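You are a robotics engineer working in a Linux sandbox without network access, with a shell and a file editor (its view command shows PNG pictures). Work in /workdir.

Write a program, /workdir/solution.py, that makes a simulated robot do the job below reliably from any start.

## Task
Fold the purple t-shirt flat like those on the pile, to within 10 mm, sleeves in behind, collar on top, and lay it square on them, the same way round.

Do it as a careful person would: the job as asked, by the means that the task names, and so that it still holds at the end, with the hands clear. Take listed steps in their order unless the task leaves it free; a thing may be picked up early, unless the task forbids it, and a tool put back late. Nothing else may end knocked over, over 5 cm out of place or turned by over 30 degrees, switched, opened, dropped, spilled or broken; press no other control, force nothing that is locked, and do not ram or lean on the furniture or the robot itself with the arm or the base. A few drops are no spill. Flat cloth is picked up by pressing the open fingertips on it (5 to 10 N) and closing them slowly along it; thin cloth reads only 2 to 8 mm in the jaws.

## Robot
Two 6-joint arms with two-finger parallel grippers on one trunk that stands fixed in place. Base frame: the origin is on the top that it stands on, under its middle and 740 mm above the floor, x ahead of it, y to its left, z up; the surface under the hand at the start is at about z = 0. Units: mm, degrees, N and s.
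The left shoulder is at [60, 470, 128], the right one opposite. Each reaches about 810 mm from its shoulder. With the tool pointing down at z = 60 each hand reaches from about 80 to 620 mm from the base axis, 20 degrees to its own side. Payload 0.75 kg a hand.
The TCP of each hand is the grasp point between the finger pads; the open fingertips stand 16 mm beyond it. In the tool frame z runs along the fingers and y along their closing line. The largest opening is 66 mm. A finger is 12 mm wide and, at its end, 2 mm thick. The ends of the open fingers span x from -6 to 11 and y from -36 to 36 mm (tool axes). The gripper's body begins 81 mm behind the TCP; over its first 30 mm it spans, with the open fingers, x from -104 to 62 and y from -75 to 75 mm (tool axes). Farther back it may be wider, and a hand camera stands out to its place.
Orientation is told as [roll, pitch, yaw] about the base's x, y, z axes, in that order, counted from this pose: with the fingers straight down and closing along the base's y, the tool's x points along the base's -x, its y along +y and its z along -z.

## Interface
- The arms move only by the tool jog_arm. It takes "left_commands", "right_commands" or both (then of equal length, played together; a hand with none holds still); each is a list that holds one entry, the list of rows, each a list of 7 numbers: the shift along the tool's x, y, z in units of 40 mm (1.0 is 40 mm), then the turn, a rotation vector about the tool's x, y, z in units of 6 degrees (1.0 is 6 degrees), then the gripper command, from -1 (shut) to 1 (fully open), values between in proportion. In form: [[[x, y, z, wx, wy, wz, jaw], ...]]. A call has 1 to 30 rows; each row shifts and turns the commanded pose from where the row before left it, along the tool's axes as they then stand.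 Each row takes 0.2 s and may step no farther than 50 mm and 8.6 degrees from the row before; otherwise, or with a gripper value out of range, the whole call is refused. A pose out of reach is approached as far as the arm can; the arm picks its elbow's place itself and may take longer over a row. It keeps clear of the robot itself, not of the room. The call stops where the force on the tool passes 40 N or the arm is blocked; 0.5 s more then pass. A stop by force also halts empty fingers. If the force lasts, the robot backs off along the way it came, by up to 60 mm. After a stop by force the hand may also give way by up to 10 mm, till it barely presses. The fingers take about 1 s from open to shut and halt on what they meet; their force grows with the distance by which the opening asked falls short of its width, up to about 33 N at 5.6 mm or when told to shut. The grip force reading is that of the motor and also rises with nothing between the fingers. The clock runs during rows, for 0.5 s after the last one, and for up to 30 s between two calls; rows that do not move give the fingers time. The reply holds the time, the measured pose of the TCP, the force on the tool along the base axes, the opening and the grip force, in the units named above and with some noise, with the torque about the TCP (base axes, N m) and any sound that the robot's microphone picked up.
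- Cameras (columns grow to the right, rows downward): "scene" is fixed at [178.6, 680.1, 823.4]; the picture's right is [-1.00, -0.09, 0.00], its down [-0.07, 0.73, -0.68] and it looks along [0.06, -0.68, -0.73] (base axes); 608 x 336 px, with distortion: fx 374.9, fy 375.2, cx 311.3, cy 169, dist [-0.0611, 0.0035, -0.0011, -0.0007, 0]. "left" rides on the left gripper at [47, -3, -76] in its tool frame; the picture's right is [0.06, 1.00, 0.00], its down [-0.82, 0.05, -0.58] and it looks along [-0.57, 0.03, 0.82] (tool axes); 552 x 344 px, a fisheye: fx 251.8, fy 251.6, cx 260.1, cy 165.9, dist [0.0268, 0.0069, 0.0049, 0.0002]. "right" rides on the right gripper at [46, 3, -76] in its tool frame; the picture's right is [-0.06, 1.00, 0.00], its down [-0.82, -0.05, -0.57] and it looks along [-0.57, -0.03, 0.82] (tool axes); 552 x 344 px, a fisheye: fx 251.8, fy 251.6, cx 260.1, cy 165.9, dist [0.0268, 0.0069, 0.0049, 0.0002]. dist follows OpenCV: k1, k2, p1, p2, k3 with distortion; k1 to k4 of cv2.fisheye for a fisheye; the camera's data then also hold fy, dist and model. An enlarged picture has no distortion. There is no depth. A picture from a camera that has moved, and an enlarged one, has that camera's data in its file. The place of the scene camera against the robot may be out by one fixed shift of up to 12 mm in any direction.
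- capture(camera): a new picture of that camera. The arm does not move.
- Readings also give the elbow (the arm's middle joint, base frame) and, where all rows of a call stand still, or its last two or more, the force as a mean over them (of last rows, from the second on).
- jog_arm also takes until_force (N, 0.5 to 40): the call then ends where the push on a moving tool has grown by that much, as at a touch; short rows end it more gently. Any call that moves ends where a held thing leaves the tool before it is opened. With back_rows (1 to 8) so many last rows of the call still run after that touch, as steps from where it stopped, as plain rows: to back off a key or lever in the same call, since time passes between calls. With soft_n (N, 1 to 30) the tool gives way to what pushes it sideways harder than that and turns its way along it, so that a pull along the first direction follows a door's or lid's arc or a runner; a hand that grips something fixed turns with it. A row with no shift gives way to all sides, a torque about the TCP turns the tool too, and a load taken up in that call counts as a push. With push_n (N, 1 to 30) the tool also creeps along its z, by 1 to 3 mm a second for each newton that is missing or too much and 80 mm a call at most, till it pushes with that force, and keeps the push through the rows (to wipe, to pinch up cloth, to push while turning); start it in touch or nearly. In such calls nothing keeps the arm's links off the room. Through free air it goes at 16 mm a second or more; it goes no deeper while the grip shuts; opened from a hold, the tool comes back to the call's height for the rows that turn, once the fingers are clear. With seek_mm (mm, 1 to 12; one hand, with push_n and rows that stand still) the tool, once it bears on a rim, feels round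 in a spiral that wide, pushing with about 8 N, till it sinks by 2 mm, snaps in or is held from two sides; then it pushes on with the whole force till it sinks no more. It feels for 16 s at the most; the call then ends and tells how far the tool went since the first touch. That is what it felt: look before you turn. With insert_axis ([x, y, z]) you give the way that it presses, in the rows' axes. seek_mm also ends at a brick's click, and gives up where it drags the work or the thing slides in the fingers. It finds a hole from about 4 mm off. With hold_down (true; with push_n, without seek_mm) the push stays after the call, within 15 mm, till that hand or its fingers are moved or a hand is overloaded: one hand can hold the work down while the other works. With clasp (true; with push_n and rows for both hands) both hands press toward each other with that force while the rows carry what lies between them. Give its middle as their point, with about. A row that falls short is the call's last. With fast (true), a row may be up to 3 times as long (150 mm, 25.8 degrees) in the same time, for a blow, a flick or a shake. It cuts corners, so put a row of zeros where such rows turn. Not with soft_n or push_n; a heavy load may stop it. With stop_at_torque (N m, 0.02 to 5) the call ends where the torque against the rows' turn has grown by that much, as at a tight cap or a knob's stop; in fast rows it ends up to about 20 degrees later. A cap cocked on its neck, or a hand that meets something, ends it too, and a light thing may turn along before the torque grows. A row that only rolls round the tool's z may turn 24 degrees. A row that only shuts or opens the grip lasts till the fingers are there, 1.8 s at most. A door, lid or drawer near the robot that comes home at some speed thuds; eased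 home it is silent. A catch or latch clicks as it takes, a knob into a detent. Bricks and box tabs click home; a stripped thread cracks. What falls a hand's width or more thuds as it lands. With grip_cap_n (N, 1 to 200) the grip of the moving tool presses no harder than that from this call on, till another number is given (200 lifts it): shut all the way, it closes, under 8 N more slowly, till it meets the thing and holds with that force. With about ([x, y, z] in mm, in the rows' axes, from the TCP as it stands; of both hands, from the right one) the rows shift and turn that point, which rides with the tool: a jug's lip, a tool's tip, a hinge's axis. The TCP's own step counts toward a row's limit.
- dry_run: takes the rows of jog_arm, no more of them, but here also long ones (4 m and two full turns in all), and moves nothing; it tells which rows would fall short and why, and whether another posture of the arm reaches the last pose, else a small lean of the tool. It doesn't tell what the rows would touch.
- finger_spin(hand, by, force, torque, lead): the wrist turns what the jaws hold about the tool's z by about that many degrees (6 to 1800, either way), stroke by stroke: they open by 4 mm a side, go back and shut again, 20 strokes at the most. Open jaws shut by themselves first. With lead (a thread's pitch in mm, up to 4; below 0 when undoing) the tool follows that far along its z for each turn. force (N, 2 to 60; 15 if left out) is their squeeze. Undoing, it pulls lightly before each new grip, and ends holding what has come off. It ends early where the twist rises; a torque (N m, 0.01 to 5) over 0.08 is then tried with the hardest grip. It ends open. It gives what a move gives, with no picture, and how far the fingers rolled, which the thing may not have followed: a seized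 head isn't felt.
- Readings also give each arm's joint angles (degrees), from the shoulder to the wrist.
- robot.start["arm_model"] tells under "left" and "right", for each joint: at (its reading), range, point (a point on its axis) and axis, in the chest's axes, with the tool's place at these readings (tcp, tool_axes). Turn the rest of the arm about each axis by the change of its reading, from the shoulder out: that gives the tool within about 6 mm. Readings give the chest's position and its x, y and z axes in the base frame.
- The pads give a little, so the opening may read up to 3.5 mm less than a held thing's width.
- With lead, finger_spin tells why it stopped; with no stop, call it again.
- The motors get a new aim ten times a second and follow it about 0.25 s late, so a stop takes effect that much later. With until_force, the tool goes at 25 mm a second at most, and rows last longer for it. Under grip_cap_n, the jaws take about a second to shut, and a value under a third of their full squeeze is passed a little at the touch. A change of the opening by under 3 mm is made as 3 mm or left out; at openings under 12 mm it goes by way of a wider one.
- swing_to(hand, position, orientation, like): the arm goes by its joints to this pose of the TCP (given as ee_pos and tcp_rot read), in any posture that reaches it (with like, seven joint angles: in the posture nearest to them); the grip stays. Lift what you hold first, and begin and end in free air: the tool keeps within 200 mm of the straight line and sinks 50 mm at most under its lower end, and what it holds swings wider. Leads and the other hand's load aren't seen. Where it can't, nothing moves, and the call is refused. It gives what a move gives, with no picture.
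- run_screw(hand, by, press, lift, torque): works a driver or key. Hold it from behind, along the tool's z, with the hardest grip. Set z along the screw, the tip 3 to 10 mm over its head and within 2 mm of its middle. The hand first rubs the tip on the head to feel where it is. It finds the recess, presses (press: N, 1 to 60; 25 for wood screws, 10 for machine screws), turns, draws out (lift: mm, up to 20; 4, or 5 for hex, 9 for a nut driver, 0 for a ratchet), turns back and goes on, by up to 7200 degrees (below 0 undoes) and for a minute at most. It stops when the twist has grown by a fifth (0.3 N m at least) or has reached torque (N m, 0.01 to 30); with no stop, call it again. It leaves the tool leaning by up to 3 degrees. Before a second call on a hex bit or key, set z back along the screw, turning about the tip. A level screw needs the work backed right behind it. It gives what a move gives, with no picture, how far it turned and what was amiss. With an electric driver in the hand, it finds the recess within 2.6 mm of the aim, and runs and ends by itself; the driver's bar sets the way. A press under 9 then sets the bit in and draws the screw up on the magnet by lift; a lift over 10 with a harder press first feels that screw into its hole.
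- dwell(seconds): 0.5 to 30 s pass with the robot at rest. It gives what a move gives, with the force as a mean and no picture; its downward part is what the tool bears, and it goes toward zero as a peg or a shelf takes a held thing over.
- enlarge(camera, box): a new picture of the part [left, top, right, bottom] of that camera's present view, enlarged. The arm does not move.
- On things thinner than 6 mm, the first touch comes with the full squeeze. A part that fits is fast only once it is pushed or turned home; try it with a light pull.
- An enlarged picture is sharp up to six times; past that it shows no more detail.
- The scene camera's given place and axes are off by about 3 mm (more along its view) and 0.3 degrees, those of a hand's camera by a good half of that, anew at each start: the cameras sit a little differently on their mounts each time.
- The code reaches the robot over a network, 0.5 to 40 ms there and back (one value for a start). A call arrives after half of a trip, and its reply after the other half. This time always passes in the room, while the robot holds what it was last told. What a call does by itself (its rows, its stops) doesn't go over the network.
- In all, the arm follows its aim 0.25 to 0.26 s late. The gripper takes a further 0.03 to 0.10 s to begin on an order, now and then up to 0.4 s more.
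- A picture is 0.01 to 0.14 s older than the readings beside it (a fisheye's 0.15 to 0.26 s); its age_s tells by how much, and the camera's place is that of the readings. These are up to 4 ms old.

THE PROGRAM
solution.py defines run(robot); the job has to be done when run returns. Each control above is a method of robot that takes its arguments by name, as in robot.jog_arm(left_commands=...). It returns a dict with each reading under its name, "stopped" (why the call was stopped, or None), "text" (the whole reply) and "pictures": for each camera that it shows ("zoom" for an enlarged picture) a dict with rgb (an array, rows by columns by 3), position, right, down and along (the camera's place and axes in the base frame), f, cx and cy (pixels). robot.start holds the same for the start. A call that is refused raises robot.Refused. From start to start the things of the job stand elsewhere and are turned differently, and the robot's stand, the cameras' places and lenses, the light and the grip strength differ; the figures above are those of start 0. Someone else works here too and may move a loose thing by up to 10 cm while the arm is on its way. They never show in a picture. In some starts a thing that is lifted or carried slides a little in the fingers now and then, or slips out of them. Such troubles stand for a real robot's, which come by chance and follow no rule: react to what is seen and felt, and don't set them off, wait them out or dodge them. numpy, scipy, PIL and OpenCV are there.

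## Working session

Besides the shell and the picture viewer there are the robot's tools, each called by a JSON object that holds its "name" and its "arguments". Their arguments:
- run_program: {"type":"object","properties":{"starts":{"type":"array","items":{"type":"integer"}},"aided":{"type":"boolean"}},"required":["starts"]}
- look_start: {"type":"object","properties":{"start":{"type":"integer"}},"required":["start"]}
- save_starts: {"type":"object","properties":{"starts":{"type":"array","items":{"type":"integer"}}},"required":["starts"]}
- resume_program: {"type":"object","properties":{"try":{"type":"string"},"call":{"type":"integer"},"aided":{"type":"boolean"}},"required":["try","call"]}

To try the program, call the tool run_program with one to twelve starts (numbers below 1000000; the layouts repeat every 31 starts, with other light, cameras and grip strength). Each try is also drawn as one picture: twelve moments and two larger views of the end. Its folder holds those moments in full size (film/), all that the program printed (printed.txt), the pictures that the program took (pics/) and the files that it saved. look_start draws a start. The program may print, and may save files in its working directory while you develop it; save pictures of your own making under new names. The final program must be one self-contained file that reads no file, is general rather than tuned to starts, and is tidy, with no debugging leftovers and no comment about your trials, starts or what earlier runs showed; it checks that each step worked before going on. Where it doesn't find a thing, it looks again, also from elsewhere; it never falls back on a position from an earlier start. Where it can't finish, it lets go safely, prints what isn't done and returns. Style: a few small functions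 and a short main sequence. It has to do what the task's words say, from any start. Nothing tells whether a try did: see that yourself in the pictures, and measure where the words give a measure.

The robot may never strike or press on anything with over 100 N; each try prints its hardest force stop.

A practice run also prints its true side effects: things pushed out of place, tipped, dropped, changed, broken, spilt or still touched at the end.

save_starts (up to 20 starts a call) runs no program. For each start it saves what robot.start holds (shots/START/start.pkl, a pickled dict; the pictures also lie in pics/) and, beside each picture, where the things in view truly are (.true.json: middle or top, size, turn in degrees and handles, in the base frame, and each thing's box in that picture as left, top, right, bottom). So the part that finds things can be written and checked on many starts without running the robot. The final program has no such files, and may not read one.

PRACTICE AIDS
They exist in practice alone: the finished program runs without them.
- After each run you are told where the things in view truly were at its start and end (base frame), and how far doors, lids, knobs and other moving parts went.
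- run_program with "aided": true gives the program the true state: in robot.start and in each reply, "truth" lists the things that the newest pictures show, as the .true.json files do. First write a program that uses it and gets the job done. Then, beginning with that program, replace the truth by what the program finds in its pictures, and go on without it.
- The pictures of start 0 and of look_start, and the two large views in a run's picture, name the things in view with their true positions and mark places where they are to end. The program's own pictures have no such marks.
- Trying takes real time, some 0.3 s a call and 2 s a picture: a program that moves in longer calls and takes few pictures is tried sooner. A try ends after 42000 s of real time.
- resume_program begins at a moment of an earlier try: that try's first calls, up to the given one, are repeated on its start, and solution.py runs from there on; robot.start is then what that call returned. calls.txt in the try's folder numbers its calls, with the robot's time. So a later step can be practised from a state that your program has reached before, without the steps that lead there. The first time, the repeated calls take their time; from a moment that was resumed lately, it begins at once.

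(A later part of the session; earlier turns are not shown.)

{"name": "run_program", "arguments": {"starts": [0,1,3,12,20,27,11,14,24,26,2,21], "aided": true}}

```text
start 0: the program ran to its end; ended at 813 s after 450 calls; force stops 0; side effects: none; picture: runs/018_start0/film.png
truly, at the start (base frame, mm): purple choir t-shirt middle [145.0, 159.0, 30.0], its own corners (two of the hem, then the upper outer ends) [[108.0, 162.0, 2.0], [103.0, 220.0, 2.0], [94.0, 180.0, 23.0], [178.0, 168.0, 1.0]], the middle of its top edge [162.0, 229.0, 3.0], 21% lying open; music book middle [557.0, -403.0, 24.0], turned -1.0 degrees; music book middle [558.0, -403.0, 8.0], turned -1.0 degrees; stock box middle [630.0, 500.0, 28.0], turned -95.0 degrees; folded purple t-shirt middle [180.0, -184.0, 52.0], turned -77.0 degrees; folded purple t-shirt middle [180.0, -181.0, 31.0], turned -76.0 degrees; folded purple t-shirt middle [187.0, -183.0, 10.0], turned -78.0 degrees; pencil middle [645.0, 680.0, 3.0], turned -60.0 degrees
truly, at the end (base frame, mm): purple choir t-shirt middle [333.0, 127.0, 27.0], its own corners (two of the hem, then the upper outer ends) [[424.0, 54.0, 15.0], [329.0, 113.0, 16.0], [392.0, 51.0, 1.0], [326.0, 130.0, 31.0]], the middle of its top edge [388.0, 164.0, 15.0], 21% lying open; folded purple t-shirt middle [180.0, -184.0, 52.0], turned -77.0 degrees; folded purple t-shirt middle [180.0, -181.0, 31.0], turned -76.0 degrees; folded purple t-shirt middle [187.0, -183.0, 10.0], turned -78.0 degrees; stock box middle [630.0, 500.0, 28.0], turned -95.0 degrees

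start 1: the program ran to its end; ended at 954 s after 544 calls; force stops 0; side effects: none; picture: runs/018_start1/film.png
truly, at the start (base frame, mm): purple choir t-shirt middle [141.0, 184.0, 30.0], its own corners (two of the hem, then the upper outer ends) [[106.0, 194.0, 2.0], [114.0, 253.0, 2.0], [96.0, 215.0, 23.0], [175.0, 185.0, 1.0]], the middle of its top edge [173.0, 249.0, 3.0], 21% lying open; music book middle [557.0, -403.0, 24.0], turned -1.0 degrees; music book middle [558.0, -403.0, 8.0], turned -1.0 degrees; folded purple t-shirt middle [259.0, -279.0, 52.0], turned -94.0 degrees; folded purple t-shirt middle [258.0, -281.0, 31.0], turned -92.0 degrees; folded purple t-shirt middle [263.0, -289.0, 10.0], turned -95.0 degrees
truly, at the end (base frame, mm): purple choir t-shirt middle [250.0, -289.0, 75.0], its own corners (two of the hem, then the upper outer ends) [[369.0, -242.0, 68.0], [328.0, -386.0, 36.0], [260.0, -245.0, 80.0], [271.0, -347.0, 76.0]], the middle of its top edge [366.0, -292.0, 64.0], 29% lying open; folded purple t-shirt middle [259.0, -279.0, 52.0], turned -94.0 degrees; folded purple t-shirt middle [258.0, -281.0, 31.0], turned -92.0 degrees; folded purple t-shirt middle [263.0, -289.0, 10.0], turned -95.0 degrees; music book middle [557.0, -403.0, 24.0], turned -1.0 degrees; music book middle [558.0, -403.0, 8.0], turned -1.0 degrees; stock box middle [630.0, 500.0, 28.0], turned -95.0 degrees

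start 3: the program ran to its end; ended at 883 s after 484 calls; force stops 0; side effects: none; picture: runs/018_start3/film.png
truly, at the start (base frame, mm): purple choir t-shirt middle [233.0, 113.0, 30.0], its own corners (two of the hem, then the upper outer ends) [[197.0, 119.0, 2.0], [197.0, 177.0, 2.0], [184.0, 138.0, 23.0], [267.0, 118.0, 1.0]], the middle of its top edge [256.0, 181.0, 3.0], 21% lying open; music book middle [557.0, -453.0, 24.0], turned -1.0 degrees; music book middle [558.0, -453.0, 8.0], turned -1.0 degrees; folded purple t-shirt middle [240.0, -258.0, 52.0], turned -122.0 degrees; folded purple t-shirt middle [236.0, -254.0, 31.0], turned -121.0 degrees; folded purple t-shirt middle [238.0, -262.0, 10.0], turned -124.0 degrees; stock box middle [630.0, 450.0, 28.0], turned -95.0 degrees; pencil middle [645.0, 630.0, 3.0], turned -60.0 degrees
truly, at the end (base frame, mm): purple choir t-shirt middle [337.0, 126.0, 31.0], its own corners (two of the hem, then the upper outer ends) [[392.0, 107.0, 17.0], [373.0, 70.0, 2.0], [342.0, 172.0, 50.0], [396.0, 112.0, 17.0]], the middle of its top edge [354.0, 131.0, 31.0], 17% lying open; folded purple t-shirt middle [221.0, -226.0, 52.0], turned -107.0 degrees; folded purple t-shirt middle [230.0, -240.0, 31.0], turned -115.0 degrees; stock box middle [630.0, 450.0, 28.0], turned -95.0 degrees; folded purple t-shirt middle [233.0, -247.0, 10.0], turned -118.0 degrees

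start 12: the program ran to its end; ended at 848 s after 457 calls; force stops 0; side effects: none; picture: runs/018_start12/film.png
truly, at the start (base frame, mm): purple choir t-shirt middle [107.0, 166.0, 30.0], its own corners (two of the hem, then the upper outer ends) [[80.0, 190.0, 2.0], [111.0, 240.0, 2.0], [79.0, 213.0, 23.0], [139.0, 153.0, 1.0]], the middle of its top edge [163.0, 211.0, 3.0], 21% lying open; music book middle [557.0, -403.0, 24.0], turned -1.0 degrees; music book middle [558.0, -403.0, 8.0], turned -1.0 degrees; folded purple t-shirt middle [257.0, -259.0, 52.0], turned -67.0 degrees; folded purple t-shirt middle [256.0, -263.0, 31.0], turned -66.0 degrees; folded purple t-shirt middle [264.0, -264.0, 10.0], turned -69.0 degrees; stock box middle [630.0, 500.0, 28.0], turned -95.0 degrees
truly, at the end (base frame, mm): purple choir t-shirt middle [425.0, 127.0, 15.0], its own corners (two of the hem, then the upper outer ends) [[429.0, 386.0, 38.0], [381.0, 141.0, 14.0], [364.0, -62.0, 4.0], [405.0, 66.0, 33.0]], the middle of its top edge [420.0, -30.0, 2.0], 28% lying open; folded purple t-shirt middle [257.0, -259.0, 52.0], turned -67.0 degrees; folded purple t-shirt middle [256.0, -263.0, 31.0], turned -66.0 degrees; folded purple t-shirt middle [264.0, -264.0, 10.0], turned -69.0 degrees; music book middle [557.0, -403.0, 24.0], turned -1.0 degrees; music book middle [558.0, -403.0, 8.0], turned -1.0 degrees

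start 20: the program ran to its end; ended at 1062 s after 585 calls; force stops 0; side effects: none; picture: runs/018_start20/film.png
truly, at the start (base frame, mm): purple choir t-shirt middle [210.0, 163.0, 30.0], its own corners (two of the hem, then the upper outer ends) [[174.0, 170.0, 2.0], [176.0, 229.0, 2.0], [162.0, 190.0, 23.0], [244.0, 168.0, 1.0]], the middle of its top edge [235.0, 231.0, 3.0], 21% lying open; music book middle [557.0, -353.0, 24.0], turned -1.0 degrees; music book middle [558.0, -353.0, 8.0], turned -1.0 degrees; folded purple t-shirt middle [186.0, -159.0, 52.0], turned -82.0 degrees; folded purple t-shirt middle [186.0, -154.0, 31.0], turned -81.0 degrees; folded purple t-shirt middle [193.0, -159.0, 10.0], turned -83.0 degrees
truly, at the end (base frame, mm): purple choir t-shirt middle [201.0, -172.0, 74.0], its own corners (two of the hem, then the upper outer ends) [[264.0, -60.0, 57.0], [258.0, -176.0, 72.0], [236.0, -150.0, 75.0], [273.0, -190.0, 74.0]], the middle of its top edge [309.0, -167.0, 43.0], 32% lying open; folded purple t-shirt middle [185.0, -160.0, 52.0], turned -82.0 degrees; folded purple t-shirt middle [185.0, -155.0, 31.0], turned -81.0 degrees; folded purple t-shirt middle [192.0, -161.0, 10.0], turned -84.0 degrees; stock box middle [630.0, 550.0, 28.0], turned -95.0 degrees

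start 27: the program ran to its end; ended at 951 s after 511 calls; force stops 0; side effects: none; picture: runs/018_start27/film.png
truly, at the start (base frame, mm): purple choir t-shirt middle [181.0, 65.0, 30.0], its own corners (two of the hem, then the upper outer ends) [[151.0, 86.0, 2.0], [177.0, 139.0, 2.0], [148.0, 109.0, 23.0], [214.0, 56.0, 1.0]], the middle of its top edge [232.0, 117.0, 3.0], 21% lying open; music book middle [557.0, -503.0, 24.0], turned -1.0 degrees; music book middle [558.0, -503.0, 8.0], turned -1.0 degrees; folded purple t-shirt middle [205.0, -221.0, 52.0], turned -72.0 degrees; folded purple t-shirt middle [204.0, -221.0, 31.0], turned -71.0 degrees; folded purple t-shirt middle [212.0, -223.0, 10.0], turned -74.0 degrees; stock box middle [630.0, 400.0, 28.0], turned -95.0 degrees
truly, at the end (base frame, mm): purple choir t-shirt middle [295.0, 63.0, 14.0], its own corners (two of the hem, then the upper outer ends) [[222.0, 34.0, 4.0], [211.0, 54.0, 10.0], [304.0, 80.0, 16.0], [310.0, -3.0, 21.0]], the middle of its top edge [183.0, 29.0, 2.0], 25% lying open; music book middle [557.0, -503.0, 24.0], turned -1.0 degrees; folded purple t-shirt middle [205.0, -221.0, 52.0], turned -72.0 degrees; music book middle [558.0, -503.0, 8.0], turned -1.0 degrees; folded purple t-shirt middle [204.0, -221.0, 31.0], turned -71.0 degrees; folded purple t-shirt middle [212.0, -223.0, 10.0], turned -74.0 degrees; stock box middle [630.0, 400.0, 28.0], turned -95.0 degrees

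start 11: the program ran to its end; ended at 857 s after 459 calls; force stops 0; side effects: none; picture: runs/018_start11/film.png
truly, at the start (base frame, mm): purple choir t-shirt middle [75.0, 132.0, 30.0], its own corners (two of the hem, then the upper outer ends) [[47.0, 156.0, 2.0], [77.0, 206.0, 2.0], [46.0, 178.0, 23.0], [107.0, 119.0, 1.0]], the middle of its top edge [130.0, 179.0, 3.0], 20% lying open; music book middle [457.0, -453.0, 24.0], turned -1.0 degrees; music book middle [458.0, -453.0, 8.0], turned -1.0 degrees; stock box middle [530.0, 450.0, 28.0], turned -95.0 degrees; pencil middle [545.0, 630.0, 3.0], turned -60.0 degrees
truly, at the end (base frame, mm): purple choir t-shirt middle [406.0, 171.0, 12.0], its own corners (two of the hem, then the upper outer ends) [[438.0, 399.0, 33.0], [449.0, 368.0, 19.0], [369.0, 75.0, 1.0], [294.0, 162.0, 9.0]], the middle of its top edge [428.0, -26.0, 2.0], 32% lying open; music book middle [457.0, -453.0, 24.0], turned -1.0 degrees; music book middle [458.0, -453.0, 8.0], turned -1.0 degrees

start 14: the program ran to its end; ended at 738 s after 398 calls; force stops 0; side effects: none; picture: runs/018_start14/film.png
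truly, at the start (base frame, mm): purple choir t-shirt middle [158.0, 104.0, 30.0], its own corners (two of the hem, then the upper outer ends) [[126.0, 122.0, 2.0], [146.0, 177.0, 2.0], [120.0, 144.0, 23.0], [191.0, 98.0, 1.0]], the middle of its top edge [203.0, 160.0, 3.0], 21% lying open; music book middle [507.0, -453.0, 24.0], turned -1.0 degrees; music book middle [508.0, -453.0, 8.0], turned -1.0 degrees; folded purple t-shirt middle [127.0, -220.0, 52.0], turned -65.0 degrees; stock box middle [580.0, 450.0, 28.0], turned -95.0 degrees; folded purple t-shirt middle [126.0, -226.0, 31.0], turned -64.0 degrees; folded purple t-shirt middle [134.0, -227.0, 10.0], turned -67.0 degrees
truly, at the end (base frame, mm): purple choir t-shirt middle [374.0, 214.0, 9.0], its own corners (two of the hem, then the upper outer ends) [[283.0, 161.0, 5.0], [444.0, -8.0, 2.0], [272.0, 62.0, 14.0], [474.0, 416.0, 21.0]], the middle of its top edge [409.0, 263.0, 11.0], 41% lying open; music book middle [507.0, -453.0, 24.0], turned -1.0 degrees; music book middle [508.0, -453.0, 8.0], turned -1.0 degrees; folded purple t-shirt middle [127.0, -220.0, 52.0], turned -65.0 degrees; stock box middle [580.0, 450.0, 28.0], turned -95.0 degrees; folded purple t-shirt middle [126.0, -226.0, 31.0], turned -64.0 degrees; folded purple t-shirt middle [134.0, -227.0, 10.0], turned -67.0 degrees

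start 24: the program ran to its end; ended at 926 s after 491 calls; force stops 0; side effects: none; picture: runs/018_start24/film.png
truly, at the start (base frame, mm): purple choir t-shirt middle [117.0, 142.0, 30.0], its own corners (two of the hem, then the upper outer ends) [[82.0, 153.0, 2.0], [90.0, 211.0, 2.0], [72.0, 173.0, 23.0], [151.0, 142.0, 1.0]], the middle of its top edge [149.0, 206.0, 3.0], 21% lying open; music book middle [557.0, -403.0, 24.0], turned -1.0 degrees; music book middle [558.0, -403.0, 8.0], turned -1.0 degrees; folded purple t-shirt middle [111.0, -255.0, 52.0], turned -93.0 degrees; stock box middle [630.0, 500.0, 28.0], turned -95.0 degrees; folded purple t-shirt middle [109.0, -257.0, 31.0], turned -91.0 degrees; folded purple t-shirt middle [115.0, -264.0, 10.0], turned -94.0 degrees
truly, at the end (base frame, mm): purple choir t-shirt middle [372.0, 222.0, 7.0], its own corners (two of the hem, then the upper outer ends) [[284.0, 179.0, 8.0], [501.0, -3.0, 23.0], [186.0, 80.0, 4.0], [417.0, 406.0, 35.0]], the middle of its top edge [247.0, 331.0, 2.0], 62% lying open; folded purple t-shirt middle [111.0, -255.0, 52.0], turned -93.0 degrees; music book middle [557.0, -403.0, 24.0], turned -1.0 degrees; folded purple t-shirt middle [109.0, -257.0, 31.0], turned -91.0 degrees; music book middle [558.0, -403.0, 8.0], turned -1.0 degrees; folded purple t-shirt middle [115.0, -264.0, 10.0], turned -94.0 degrees

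start 26: the program ran to its end; ended at 760 s after 421 calls; force stops 0; side effects: none; picture: runs/018_start26/film.png
truly, at the start (base frame, mm): purple choir t-shirt middle [203.0, 141.0, 30.0], its own corners (two of the hem, then the upper outer ends) [[166.0, 146.0, 2.0], [164.0, 204.0, 2.0], [153.0, 164.0, 23.0], [236.0, 148.0, 1.0]], the middle of its top edge [223.0, 211.0, 3.0], 21% lying open; music book middle [557.0, -403.0, 24.0], turned -1.0 degrees; music book middle [558.0, -403.0, 8.0], turned -1.0 degrees; folded purple t-shirt middle [226.0, -190.0, 52.0], turned -109.0 degrees; stock box middle [630.0, 500.0, 28.0], turned -95.0 degrees; folded purple t-shirt middle [223.0, -191.0, 31.0], turned -108.0 degrees; folded purple t-shirt middle [227.0, -197.0, 10.0], turned -110.0 degrees; pencil middle [645.0, 680.0, 3.0], turned -60.0 degrees
truly, at the end (base frame, mm): purple choir t-shirt middle [329.0, 124.0, 29.0], its own corners (two of the hem, then the upper outer ends) [[406.0, 91.0, 7.0], [352.0, 44.0, 11.0], [312.0, 1.0, 1.0], [322.0, 115.0, 59.0]], the middle of its top edge [357.0, 135.0, 31.0], 19% lying open; folded purple t-shirt middle [226.0, -190.0, 52.0], turned -109.0 degrees; folded purple t-shirt middle [223.0, -191.0, 31.0], turned -108.0 degrees; folded purple t-shirt middle [227.0, -197.0, 10.0], turned -110.0 degrees; stock box middle [630.0, 500.0, 28.0], turned -95.0 degrees

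start 2: the program ran to its end; ended at 904 s after 480 calls; force stops 0; side effects: none; picture: runs/018_start2/film.png
truly, at the start (base frame, mm): purple choir t-shirt middle [169.0, 123.0, 30.0], its own corners (two of the hem, then the upper outer ends) [[140.0, 146.0, 2.0], [169.0, 197.0, 2.0], [138.0, 169.0, 23.0], [201.0, 112.0, 1.0]], the middle of its top edge [222.0, 172.0, 3.0], 21% lying open; music book middle [557.0, -403.0, 24.0], turned -1.0 degrees; music book middle [558.0, -403.0, 8.0], turned -1.0 degrees; folded purple t-shirt middle [284.0, -121.0, 52.0], turned -89.0 degrees; folded purple t-shirt middle [285.0, -119.0, 31.0], turned -88.0 degrees; folded purple t-shirt middle [289.0, -127.0, 10.0], turned -91.0 degrees
truly, at the end (base frame, mm): purple choir t-shirt middle [273.0, 208.0, 6.0], its own corners (two of the hem, then the upper outer ends) [[524.0, 280.0, 3.0], [432.0, 7.0, 2.0], [109.0, 66.0, 2.0], [243.0, 466.0, 12.0]], the middle of its top edge [202.0, 225.0, 9.0], 81% lying open; music book middle [557.0, -403.0, 24.0], turned -1.0 degrees; music book middle [558.0, -403.0, 8.0], turned -1.0 degrees

start 21: the program ran to its end; ended at 906 s after 494 calls; force stops 0; side effects: none; picture: runs/018_start21/film.png
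truly, at the start (base frame, mm): purple choir t-shirt middle [146.0, 87.0, 30.0], its own corners (two of the hem, then the upper outer ends) [[109.0, 84.0, 2.0], [95.0, 141.0, 2.0], [92.0, 99.0, 23.0], [177.0, 101.0, 1.0]], the middle of its top edge [151.0, 159.0, 3.0], 21% lying open; music book middle [507.0, -453.0, 24.0], turned -1.0 degrees; music book middle [508.0, -453.0, 8.0], turned -1.0 degrees; folded purple t-shirt middle [75.0, -206.0, 52.0], turned -86.0 degrees; stock box middle [580.0, 450.0, 28.0], turned -95.0 degrees
truly, at the end (base frame, mm): purple choir t-shirt middle [355.0, 194.0, 8.0], its own corners (two of the hem, then the upper outer ends) [[203.0, 25.0, 13.0], [221.0, 316.0, 2.0], [407.0, 396.0, 19.0], [473.0, -28.0, 14.0]], the middle of its top edge [378.0, 202.0, 6.0], 65% lying open; music book middle [507.0, -453.0, 24.0], turned -1.0 degrees; music book middle [508.0, -453.0, 8.0], turned -1.0 degrees
```

```bash
cd /workdir; ls; ls src dev runs | head -150; wc -l src/*.py
```

```text
dev
pics
runs
shots
solution.py
src
start0
dev:
__pycache__
cal2.py
cal3.py
calib0.py
calib1.py
charts.py
e1.py
e2.py
folds.py
hull.py
lib.py
m1.py
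maps.py
mock.py
offl.py
pr.py
pr2.py
ropes.py
sheet.py
shl.py
sim.py
sites.py
sl.py
snaps.py
st1.py
t1.py
t2.py
t3.py
t4.py
t5.py
t6.py
truth.pkl

runs:
002_start1
004_start2
005_start10
005_start14
005_start2
005_start4
006_start12
006_start14
006_start16
006_start18
006_start19
006_start2
006_start21
006_start25
006_start4
006_start6
006_start7
006_start8
007_start11
007_start17
007_start2
007_start22
007_start29
007_start5
008_start0
008_start1
008_start12
008_start15
008_start16
008_start19
008_start27
008_start28
008_start3
008_start7
008_start8
008_start9
009_start0
009_start1
009_start12
009_start15
009_start16
009_start19
009_start2
009_start20
009_start27
009_start7
009_start8
009_start9
010_start0
010_start1
010_start12
010_start15
010_start16
010_start19
010_start2
010_start20
010_start27
010_start7
010_start8
010_start9
011_start0
011_start1
011_start12
011_start14
011_start20
011_start24
011_start26
011_start27
011_start28
011_start30
011_start6
011_start9
012_start20
013_start27
014_start30
015_start0
015_start11
015_start22
015_start24
016_start0
016_start1
016_start12
016_start14
016_start20
016_start21
016_start24
016_start26
016_start27
016_start3
016_start6
016_start9
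017_start0
017_start1
017_start12
017_start14
017_start20
017_start21
017_start24
017_start26
017_start27
017_start3
017_start6
017_start9
018_start0
018_start1
018_start11
018_start12
018_start14
018_start2
018_start20
018_start21
018_start24
018_start26
018_start27
018_start3
   513 src/core.py
   512 src/core7.py
   448 src/core_009.py
   477 src/core_010.py
   482 src/core_011.py
   484 src/core_016.py
    80 src/dbg.py
   187 src/hands.py
   187 src/hands7.py
   166 src/hands_009.py
   180 src/hands_010.py
   175 src/hands_011.py
   186 src/hands_016.py
   135 src/hands_old.py
   276 src/job1.py
   318 src/job2.py
   371 src/job3.py
   364 src/job4.py
   382 src/job5.py
   422 src/job6.py
   435 src/job7.py
   460 src/job8.py
    18 src/probe.py
    19 src/x1.py
  7277 total
```

```bash
cd /workdir/src; cat core.py
```

```text
"""Unfolds a crumpled t-shirt, folds it like those on the pile and lays it on them."""
from dataclasses import dataclass

import cv2
import numpy as np
from scipy import ndimage
from scipy.optimize import least_squares
from scipy.spatial import ConvexHull, cKDTree
from scipy.spatial.transform import Rotation

HANDS = ("left", "right")
SIDE = {"left": 1, "right": -1}
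SHOULDER = {"left": np.array([60.0, 470, 128]), "right": np.array([60.0, -470, 128])}
JOINT_LOW = np.array([-165, -98, 22, -100, 14, -165])
JOINT_HIGH = np.array([165, 65, 170, 100, 120, 165])
HAND_RIM = np.array([[x, s * y, -97] for x, y in ((-104, 0), (-104, 45), (0, 75), (62, 45), (62, 0))
                     for s in (-1, 1)], float)
FAR_LIMIT = 590
OPEN = 66
CELL = 2.0


class Trouble(Exception):
    """A step did not work."""


class Missed(Trouble):
    """A pinch caught nothing."""


# ---------------------------------------------------------------- geometry

def rot(axes, *angles):
    """Turns about moving axes in degrees, as matrices; the angles may be arrays."""
    result = np.eye(3)
    for axis, angle in zip(axes, angles):
        cross = np.cross(np.eye(3), np.eye(3)["XYZ".index(axis)])
        angle = np.radians(angle)[..., None, None]
        result = result @ (np.eye(3) + np.sin(angle) * cross + (1 - np.cos(angle)) * (cross @ cross))
    return result


def norm(v):
    return np.linalg.norm(v, axis=-1)


def bearing(v):
    return np.degrees(np.arctan2(v[..., 1], v[..., 0]))


def toward(angle):
    return np.stack([np.cos(np.radians(angle)), np.sin(np.radians(angle))], -1)


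def wrap(angle, period=360):
    return (angle + period / 2) % period - period / 2


def at_height(xy, z):
    return np.concatenate([xy, np.broadcast_to(z, np.shape(xy)[:-1])[..., None]], -1)


def grid(*axes):
    return np.stack(np.meshgrid(*axes, indexing="ij"), -1).reshape(-1, len(axes)).astype(float)


@dataclass
class Frame:
    """A garment's place on the table: u runs across it to the right, v along it toward the collar."""
    origin: np.ndarray
    angle: float

    def world(self, uv):
        return self.origin + np.asarray(uv) @ toward(np.array([self.angle - 90, self.angle]))

    def local(self, xy):
        return (xy - self.origin) @ toward(np.array([self.angle - 90, self.angle])).T


def forward(hand, joints):
    """Fingertip position and tool axes at these joint angles."""
    q = np.moveaxis(joints, -1, 0)
    upper, fore = rot("ZY", q[0], q[1]), rot("ZY", q[0], q[1] + q[2] - 90)
    axes = fore @ rot("XYX", *q[3:]) @ rot("Y", 90)
    return SHOULDER[hand] + upper @ [60, 0, 300] + 300 * fore[..., 0] + 216 * axes[..., 2], axes


def inverse(hand, tip, axes):
    """Joint angles for a fingertip pose; a stretched arm where it is out of reach."""
    wrist = tip - 216 * axes[..., 2] - SHOULDER[hand]
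    span = norm(wrist)
    rise = np.degrees(np.arcsin(wrist[..., 2] / span))
    upper, fore = (np.degrees(np.arccos(np.clip((a * a + span ** 2 - b * b) / (2 * a * span), -1, 1)))
                   for a, b in ((305.94, 300), (300, 305.94)))
    rest = np.swapaxes(rot("ZY", bearing(wrist), fore - rise), -1, -2) @ axes @ rot("Y", -90)
    arm = np.stack([bearing(wrist), 78.69 - rise - upper, 11.31 + upper + fore], -1)
    return np.concatenate([arm, Rotation.from_matrix(rest).as_euler("XYX", degrees=True)], -1)


def hand_axes(heading, tilt):
    """Tool axes with the jaws closing across `heading`, the fingers tilted along the vectors `tilt`."""
    swing = Rotation.from_rotvec(at_height(tilt[..., ::-1] * [1, -1], 0), degrees=True).as_matrix()
    return swing @ rot("Z", heading) @ np.diag([-1.0, 1, -1])


# ---------------------------------------------------------------- arms

class Arms:
    """Moves both arms along joint paths, allowing for the offsets of their joint readings."""

    def __init__(self, robot):
        self.robot, self.reply = robot, robot.start
        self.offset = {hand: np.zeros(6) for hand in HANDS}
        self.command = {hand: self.read(hand) for hand in HANDS}
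        self.opening = {hand: OPEN for hand in HANDS}
        self.queue, self.holding = [], set()
        self.pile, self.pile_size, self.pile_top = None, None, 0.0

    def read(self, hand):
        axes = rot("ZYX", *self.reply[hand + "_tcp_rot"][::-1]) @ np.diag([-1.0, 1, -1])
        return inverse(hand, self.reply[hand + "_ee_pos"] + 16 * axes[:, 2], axes)

    def tip(self, hand):
        return forward(hand, self.read(hand) + self.offset[hand])[0]

    def aim(self, hand):
        """Joint angles at the end of all that is planned."""
        return (self.queue[-1][0] if self.queue else self.command)[hand] + self.offset[hand]

    def holds(self, hand):
        return self.reply[hand + "_finger_gap"] > 0.8

    def over_pile(self, points, margin):
        return (abs(self.pile.local(points[..., :2])) < self.pile_size / 2 + margin).all(-1)

    def strain(self, hand, tip, axes, partner=None, room=0):
        """Joint angles for candidate poses, and how far each breaks a joint limit or a clearance."""
        joints = inverse(hand, tip, axes)
        wrist = tip - 216 * axes[:, :, 2]
        cost = abs(joints - np.clip(joints, JOINT_LOW, JOINT_HIGH)).sum(1)
        cost += np.maximum(0, norm(wrist - SHOULDER[hand]) - 603)
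        rim = np.asarray(tip)[..., None, :] + HAND_RIM @ np.swapaxes(axes, 1, 2)
        floor = 15 + (self.pile_top * self.over_pile(rim, 15) if self.pile else 0)
        gaps = [rim[..., 2] - floor, FAR_LIMIT - rim[..., 0]]
        elbow, foot = SHOULDER[hand] + rot("ZY", joints[:, 0], joints[:, 1]) @ [60, 0, 300], SHOULDER[hand] - [0, 0, 105]
        forearm, fingers = np.linspace(wrist, elbow, 4, axis=1), (wrist + 208 * axes[:, :, 2])[:, None]
        for part, to_foot, to_mast in ((rim, 143, 52), (fingers, 160, 85), (forearm, 180, 106)):
            gaps.append(norm(part - foot) - to_foot)
            gaps.append(np.hypot(part[..., 0] + 0.42 * np.maximum(0, part[..., 2] - 100), part[..., 1]) - to_mast - room)
        if partner is not None:
            for part, size in ((rim, 20), (wrist[:, None], 65)):
                gaps.append((part - (tip + partner) / 2) @ (tip - partner) / norm(tip - partner) - size)
        return joints, cost + sum(np.maximum(0, -gap.min(1)) for gap in gaps)

    def plan(self, paths=None, opening=None, step=48.0, rows=1):
        """Queues rows along joint paths {hand: [joints, ...]}, while the jaws go evenly to `opening`."""
        joints, jaws = self.queue[-1] if self.queue else (self.command, self.opening)
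        count = max(map(len, paths.values())) if paths else 1
        fine, cost = {}, np.full(count * 12, 1e-6)
        for hand in HANDS:
            path = [np.clip(q, JOINT_LOW, JOINT_HIGH) - self.offset[hand] for q in (paths or {}).get(hand, [])]
            path = np.array([joints[hand], *path])
            fine[hand] = ndimage.map_coordinates(
                path, grid(np.linspace(0, len(path) - 1, len(cost) + 1), range(6)).T, order=1,
                mode="nearest").reshape(-1, 6)
            tips, axes = forward(hand, fine[hand])
            turns = Rotation.from_matrix(np.swapaxes(axes[:-1], 1, 2) @ axes[1:]).magnitude()
            cost = np.max([cost, norm(np.diff(tips - 16 * axes[..., 2], axis=0)) / step, np.degrees(turns) / 8.2], 0)
        total = np.concatenate([[0], np.cumsum(cost)])
        rows = max(rows, int(np.ceil(total[-1])))
        for part in np.arange(1, rows + 1) / rows:
            self.queue.append((
                {h: np.array([np.interp(part * total[-1], total, q) for q in fine[h].T]) for h in HANDS},
                {h: jaws[h] + part * ((opening or {}).get(h, jaws[h]) - jaws[h]) for h in HANDS}))

    def rows(self, hand, states):
        tips, axes = forward(hand, np.array([self.command[hand]] + [joints[hand] for joints, _ in states]))
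        shift = np.einsum("nij,ni->nj", axes[:-1], np.diff(tips - 16 * axes[..., 2], axis=0))
        turn = Rotation.from_matrix(np.swapaxes(axes[:-1], 1, 2) @ axes[1:]).as_rotvec(degrees=True)
        jaws = np.clip([2 * opening[hand] / OPEN - 1 for _, opening in states], -1, 1)
        return np.column_stack([shift / 40, turn / 6, jaws]).tolist()

    def play(self):
        """Runs the queued rows; raises Trouble where the robot ends them early."""
        queue, self.queue = self.queue, []
        for first in range(0, len(queue), 30):
            states = queue[first:first + 30]
            moving = [h for h in HANDS if any(norm(q[h] - self.command[h]) > 1e-6 or jaws[h] != self.opening[h]
                                              for q, jaws in states)] or HANDS
            self.reply = self.robot.jog_arm(**{hand + "_commands": [self.rows(hand, states)] for hand in moving})
            self.command, self.opening = states[-1]
            if self.reply["stopped"] or "out of reach" in self.reply["text"]:
                self.command = {h: self.read(h) if h in moving else self.command[h] for h in HANDS}
                raise Trouble(self.reply["stopped"] or "a pose was out of reach")

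    def others_away(self, paths):
        """These paths, and for each other empty hand one to its resting place."""
        return {h: [np.array([10 * SIDE[h], -25, 100, 0, 100, 0])] for h in HANDS if h not in self.holding} | paths


# ---------------------------------------------------------------- cameras

@dataclass
class Picture:
    hand: str
    joints: np.ndarray
    rgb: np.ndarray


class Eyes:
    """The two hand cameras: choosing views, calibrating the joint offsets, mapping the table."""

    def __init__(self, arms):
        self.arms, self.lens, self.mount = arms, {}, {}
        self.random = np.random.default_rng(0)
        for hand in HANDS:
            self.lens[hand] = lens = arms.robot.start["pictures"][hand]
            tip, axes = forward(hand, arms.read(hand))
            self.mount[hand] = (axes.T @ (lens["position"] - tip),
                                axes.T @ np.column_stack([lens["right"], lens["down"], lens["along"]]))

    def camera(self, hand, joints):
        tip, axes = forward(hand, joints)
        return tip + axes @ self.mount[hand][0], axes @ self.mount[hand][1]

    def project(self, hand, joints, points, margin=0):
        """Pixels of points, and how well each is seen from above (0 where the fingers hide it)."""
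        lens, (place, axes) = self.lens[hand], self.camera(hand, joints)
        sight = points - place[..., None, :]
        local = sight @ axes
        off_axis = norm(local[..., :2]) + 1e-9
        angle = np.arctan2(off_axis, local[..., 2])
        radius = angle * np.polyval([*lens["dist"][::-1], 1], angle ** 2)
        shift = local[..., :2] * (radius / off_axis)[..., None] * [lens["f"], lens["fy"]]
        pixels = shift + [lens["cx"], lens["cy"]]
        across, down = abs(shift[..., 0]), shift[..., 1]
        clear = ((down < 0.28 * np.clip(across - 90, 0, 130) - 66 - margin)
                 | (across < 0.24 * np.maximum(0, down + 35) + 68 - margin))
        clear &= (norm(shift) < 255 - margin) & (abs(pixels[..., 1] - 171.5) < 169 - margin)
        return pixels, clear * (-sight[..., 2] / norm(sight)).clip(0) ** 2 / norm(sight)

    def views(self, hand, target, heights, count=3000, slant=0.45):
        """Random safe joint angles at which the hand's camera looks toward `target`."""
        draw = lambda low, high: self.random.uniform(low, high, count)
        place, turn = self.mount[hand]
        spread = slant * heights[1] + max(0, norm(target[:2] - SHOULDER[hand][:2]) - 500)
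        camera = target + at_height(toward(draw(0, 360)) * draw(0, spread)[:, None], draw(*heights))
        sight = target - camera
        axes = rot("ZYZ", bearing(sight), np.degrees(np.arccos(sight[:, 2] / norm(sight))), draw(-180, 180))
        axes = axes @ rot("XY", draw(-32, 30), draw(-25, 25)) @ turn.T
        tips = camera - axes @ place
        joints, cost = self.arms.strain(hand, tips, axes, room=55)
        return joints[(cost == 0) & (tips[:, 2] > self.arms.pile_top + 110) & (joints[:, 2] > 38) & (joints[:, 2] < 135)]

    def take(self, hand, views):
        """Pictures from these views, with the other arm out of the way."""
        pictures = []
        for joints in sorted(views, key=lambda q: q[5] * np.sign(views[0][5] - self.arms.aim(hand)[5])):
            self.arms.plan(self.arms.others_away({hand: [joints]}), {hand: OPEN})
            self.arms.plan(rows=2)
            try:
                self.arms.play()
            except (Trouble, self.arms.robot.Refused) as trouble:
                print("A view was left out:", trouble)
                continue
            rgb = self.arms.robot.capture(camera=hand)["pictures"][hand]["rgb"]
            pictures.append(Picture(hand, self.arms.read(hand), rgb))
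        return pictures

    def cover(self, hand, points, heights, most=4):
        """Pictures that together show `points` from as nearly above as the arm allows."""
        views = self.views(hand, points.mean(0), heights)
        quality = self.project(hand, views, points, margin=6)[1]
        quality = np.sqrt(quality / quality.max())
        quality[quality < 0.5 * quality.max(0)] = 0
        chosen, have = [], np.zeros(len(points))
        while len(chosen) < most and (not chosen or (have[quality.max(0) > 0] == 0).any()):
            travel = abs(views - (chosen[-1] if chosen else self.arms.aim(hand))).max(1)
            best = np.argmax(np.maximum(quality - have, 0).sum(1) * (1 - travel / 1500))
            chosen.append(views[best])
            have = np.maximum(have, quality[best])
        return self.take(hand, chosen)

    def view_from(self, hand, points, place):
        """The joint angles that show the most of `points` with the camera nearest to `place`."""
        views = self.views(hand, points.mean(0), (260, 430), 6000, 0.9)
        hidden = (self.project(hand, views, points, margin=6)[1] == 0).mean(1)
        return views[np.argmin(norm((self.camera(hand, views)[0] - place) * [1, 1, 0.4]) + 1000 * hidden)]

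    def chart(self, pictures, low, high, height):
        """The pictures laid on the level plane at `height`, without what the pile hides there."""
        shape = ((np.asarray(high) - low) / CELL).astype(int)
        points = at_height(low + CELL * grid(range(shape[0]), range(shape[1])), height)
        rgb, best = np.zeros((*shape, 3), np.uint8), np.zeros(shape)
        for picture in pictures:
            joints = picture.joints + self.arms.offset[picture.hand]
            pixels, quality = self.project(picture.hand, joints, points)
            if self.arms.pile and height < self.arms.pile_top / 2:
                camera = self.camera(picture.hand, joints)[0]
                for part in np.linspace(0, self.arms.pile_top / camera[2], 4):
                    quality[self.arms.over_pile(points + part * (camera - points), 9)] = 0
            better = quality.reshape(shape) > best
            laid = cv2.remap(picture.rgb, pixels.reshape(*shape, 2).astype(np.float32), None, cv2.INTER_LINEAR)
            rgb[better], best[better] = laid[better], quality.reshape(shape)[better]
        return Chart(np.asarray(low), rgb, best > 0)

    def sight_print(self, hand, mark):
        """Joint angles and pixels of the print's marks, from a variety of wrist postures."""
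        views = self.views(hand, mark, (260, 540), 12000)
        ring = mark + at_height(85 * toward(np.arange(0, 360, 45)), 0)
        pixels, quality = self.project(hand, views, ring, margin=12)
        good = quality.min(1) > 0.45 * quality.min(1).max()
        views, traits = views[good], np.column_stack([views[good], pixels[good].mean(1) / 3])
        chosen = [0]
        while len(chosen) < 10:
            chosen.append(np.argmax(cKDTree(traits[chosen]).query(traits)[0]))
        return self.sightings(self.take(hand, views[chosen]), mark)

    def sightings(self, pictures, mark):
        found = [(picture, self.chart([picture], mark[:2] - 200, mark[:2] + 200, mark[2]).marks()) for picture in pictures]
        return [(p.joints, self.project(p.hand, p.joints + self.arms.offset[p.hand], at_height(marks, mark[2]))[0])
                for p, marks in found if marks is not None]

    def find_print(self, pictures, mark):
        """The three marks of the print near `mark`, in space, from one hand's pictures; or None."""
        hand, sightings = pictures[0].hand, self.sightings(pictures, mark)
        if len(sightings) < 2:
            return None
        joints, pixels = map(np.array, zip(*sightings))
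        misfit = lambda x: (self.project(hand, joints + self.arms.offset[hand], x.reshape(3, 3))[0] - pixels).ravel()
        return least_squares(misfit, np.tile(mark, 3), loss="soft_l1").x.reshape(3, 3)

    def section(self, pictures, middle, height):
        """The points round `middle` on the level plane at `height` that all pictures show as cloth."""
        charts = [self.chart([picture], middle - 220, middle + 220, height) for picture in pictures]
        inside = np.all([chart.cloth | ~chart.seen for chart in charts], 0) & (sum(chart.seen for chart in charts) > 1)
        inside = ndimage.binary_opening(inside)
        return charts[0].xy[inside & largest(ndimage.binary_dilation(inside, iterations=12))]

    def calibrate(self, mark):
        """Fits joint offsets and camera mounts to views of the print near `mark`; gives its height."""
        sightings = {hand: [] for hand in HANDS}
        for hand in HANDS * 3:
            if len(sightings[hand]) < 7:
                sightings[hand] += self.sight_print(hand, mark)
        if min(map(len, sightings.values())) < 5:
            raise Trouble("the print on the pile was not seen often enough")
        spread = np.tile([1.2, 0.5, 0.5, 4, 4, 4, 0.2, 0.2, 0.2, 1, 1, 1], 2)
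        mounts = dict(self.mount)

        def misfit(x):
            errors = []
            for hand, values in zip(HANDS, (x[9:] * spread).reshape(2, 12)):
                self.arms.offset[hand] = values[:6]
                self.mount[hand] = mounts[hand][0] + values[9:], mounts[hand][1] @ rot("XYZ", *values[6:9])
                joints, pixels = map(np.array, zip(*sightings[hand]))
                errors += [self.project(hand, joints + values[:6], x[:9].reshape(3, 3))[0] - pixels]
            return np.append(np.concatenate(errors) / 0.6, x[9:])

        rough = least_squares(misfit, np.append(np.tile(mark, 3), np.zeros(24)))
        fit = least_squares(misfit, rough.x, loss="soft_l1")
        if np.percentile(abs(misfit(fit.x)[:-24]), 85) > 3.5:
            self.arms.offset, self.mount = {hand: np.zeros(6) for hand in HANDS}, mounts
            raise Trouble("the views of the pile do not agree")
        print("CAL", list(map(len, sightings.values())), np.percentile(abs(fit.fun[:-24]), 85).round(2), fit.x[:9], self.arms.offset)  # DBG
        return fit.x[:9].reshape(3, 3).mean(0)


@dataclass
class Chart:
    """A top view of the table; rows run along x, columns along y."""
    corner: np.ndarray
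    rgb: np.ndarray
    seen: np.ndarray

    def __post_init__(self):
        red, green, blue = np.moveaxis(cv2.GaussianBlur(self.rgb.astype(np.float32), (0, 0), 0.7), -1, 0)
        total = red + green + blue + 20
        self.green = green
        self.purple = self.seen & (blue - green > 0.04 * total) & (red - green > 0.02 * total)
        self.cloth = ndimage.binary_fill_holes(self.purple)
        self.yellow = self.seen & self.cloth & (green - blue > 0.07 * total)
        self.xy = self.corner + CELL * np.stack(np.indices(self.seen.shape), -1)

    def at(self, layer, points):
        cells = np.moveaxis(points - self.corner, -1, 0) / CELL
        return ndimage.map_coordinates(layer.astype(np.float32), cells, order=0)

    def note(self):
        """Middle of the largest yellow print on purple cloth, or None."""
        spot = self.yellow & largest(ndimage.binary_dilation(self.yellow, iterations=4))
        return self.xy[spot].mean(0) if spot.sum() > 80 else None

    def marks(self):
        """The note's middle and a point in the left and the right half of the lettering, or None."""
        note = self.note()
        if note is None:
            return None
        top = ndimage.binary_fill_holes(ndimage.binary_closing(self.purple, iterations=6))
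        top = ndimage.binary_erosion(top, iterations=2) & (norm(self.xy - note) < 125)
        ink = top * np.maximum(0, self.green / np.median(self.green[top]) - 1.4)
        yellow = ndimage.binary_propagation(self.yellow & (ink > 0), mask=ink > 0.1)
        white = largest(ndimage.binary_dilation((ink > 0.3) & ~yellow, iterations=5)) & ~yellow & (ink > 0)
        if min(yellow.sum(), white.sum()) < 80 or not self.seen[ndimage.binary_dilation(yellow | white)].all():
            return None
        note, middle = (np.average(self.xy[part], 0, ink[part]) for part in (yellow, white))
        variance, axes = np.linalg.eigh(np.cov(self.xy[white].T, aweights=ink[white]))
        half = axes[:, 1] * np.sqrt(variance[1]) * np.sign(np.linalg.det([axes[:, 1], note - middle]))
        return np.array([note, middle - half, middle + half]) if variance[0] < 64 and 33 < norm(half) < 48 else None


def largest(mask):
    labels, _ = ndimage.label(mask)
    return labels == 1 + np.argmax(np.bincount(labels.ravel(), minlength=2)[1:])


# ---------------------------------------------------------------- the shirt

HALF_PATTERN = np.array([[157, 0], [157, 255], [195, 240], [247, 322], [157, 380], [62, 418], [53, 435], [22, 425]], float)
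PATTERN = np.concatenate([HALF_PATTERN, HALF_PATTERN[::-1] * [-1, 1]])


def trace(polygon, spacing):
    """Evenly spaced points round a counter-clockwise polygon, and the bearings of its outward normals."""
    closed = np.vstack([polygon, polygon[:1]])
    along = np.concatenate([[0], np.cumsum(norm(np.diff(closed, axis=0)))])
    points = np.column_stack([np.interp(np.arange(0, along[-1], spacing), along, c) for c in closed.T])
    return points, bearing(np.roll(points, -1, 0) - np.roll(points, 1, 0)) - 90


OUTLINE, OUTLINE_NORMALS = trace(PATTERN, 6)
NECK = OUTLINE[:, 1] > 412
SHOULDERS = (OUTLINE[:, 1] > 385) & ~NECK
HEM = OUTLINE[:, 1] < 1
SIDES = (OUTLINE[:, 1] < 220) & ~HEM
SLEEVES = abs(OUTLINE[:, 0]) > 175


def shape_terms(uv):
    """The terms by which the pattern may shift, shear and bend at these places."""
    u, v = np.moveaxis((np.asarray(uv) - [0, 220]) / 200, -1, 0)
    return np.stack([np.ones_like(u), u, v, u * v, v * v], -1)


class Shirt:
    """The shirt as one chart shows it: its edge, and the place where its pattern fits that best."""

    def __init__(self, chart, before=None):
        self.chart, self.mask, self.drawn_from = chart, largest(ndimage.binary_opening(chart.cloth)), None
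        self.area = self.mask.sum() * CELL ** 2
        if self.area < 8000:
            raise Trouble("the shirt is not in view")
        self.points = chart.xy[self.mask]
        contour = cv2.findContours(self.mask.astype(np.uint8), cv2.RETR_EXTERNAL, cv2.CHAIN_APPROX_NONE)[0][0]
        edge = ndimage.gaussian_filter1d(chart.corner + CELL * contour[:, 0, ::-1], 1.2, axis=0, mode="wrap")
        self.edge, self.normals = trace(edge, 4)
        self.tree = cKDTree(self.edge)
        if before:
            self.frame, self.warp, self.fits = self.refine(before.frame, before.warp, 4)
        else:
            self.frame, self.warp, self.fits = max(map(self.refine, self.guesses()), key=lambda fit: fit[2] @ (1 + NECK))

    def guesses(self):
        peaks = []
        for angle in range(0, 360, 3):
            own, seen = np.nonzero(abs(wrap(OUTLINE_NORMALS[:, None] + angle - 90 - self.normals)) < 20)
            origins = self.edge[seen] - Frame(np.zeros(2), angle).world(OUTLINE)[own]
            votes, *bins = np.histogram2d(*origins.T, [np.arange(-900, 1300, 8)] * 2, weights=1.0 + NECK[own])
            votes = cv2.GaussianBlur(votes, (3, 3), 0.8)
            cell = np.unravel_index(votes.argmax(), votes.shape)
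            peaks.append((votes.max(), Frame(bins[0][list(cell)] + 4.0, angle)))
        return [frame for _, frame in sorted(peaks, key=lambda peak: -peak[0])[:12]]

    def match(self, frame, warp, reach):
        """Which points of the pattern lie within reach of the edge, the edge's normals there and how far off it is."""
        points = frame.world(OUTLINE) + shape_terms(OUTLINE) @ warp
        distance, near = self.tree.query(points)
        fits = (distance < reach) & (abs(wrap(OUTLINE_NORMALS + frame.angle - 90 - self.normals[near])) < 35)
        normals = toward(self.normals[near][fits])
        return fits, normals, ((self.edge[near] - points)[fits] * normals).sum(1)

    def refine(self, frame, rest=np.zeros((5, 2)), firmness=1):
        """Draws the pattern onto the edge, letting it give a little; tells which of its points get there."""
        warp, stiffness = rest, firmness * np.diag(np.repeat([0.02, 0.4, 0.4, 1.2, 1.2], 2))
        for reach in (14, 18, 18, 18, 16, 14, 12, 10, 8, 8):
            fits, normals, errors = self.match(frame, warp, reach)
            slope = (shape_terms(OUTLINE[fits])[:, :, None] * normals[:, None]).reshape(-1, 10)
            errors += slope @ (warp - rest).ravel()
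            warp = rest + np.linalg.solve(slope.T @ slope + stiffness, slope.T @ errors).reshape(5, 2)
        return frame, warp, fits

    def place(self, uv):
        """Where these places of the pattern lie on the table."""
        return self.frame.world(uv) + shape_terms(uv) @ self.warp

    def course(self, start, end):
        return bearing(self.place(end) - self.place(start))

    def covered(self, us, vs):
        """Those of these places of the pattern on which cloth lies."""
        places = grid(us, vs)
        places = places[self.chart.at(self.mask, self.place(places)) > 0]
        if len(places) == 0:
            raise Trouble("the shirt is not where it lay")
        return places

    def fit(self, part, side=0):
        """The share of that part of the pattern (on that side) which lies on the edge."""
        return self.fits[part & (OUTLINE[:, 0] * side >= 0)].mean()

    def face_up(self):
        chest = norm(self.chart.xy[self.chart.yellow & self.mask] - self.place([0, 318])) < 55
        return chest.sum() > 100
```

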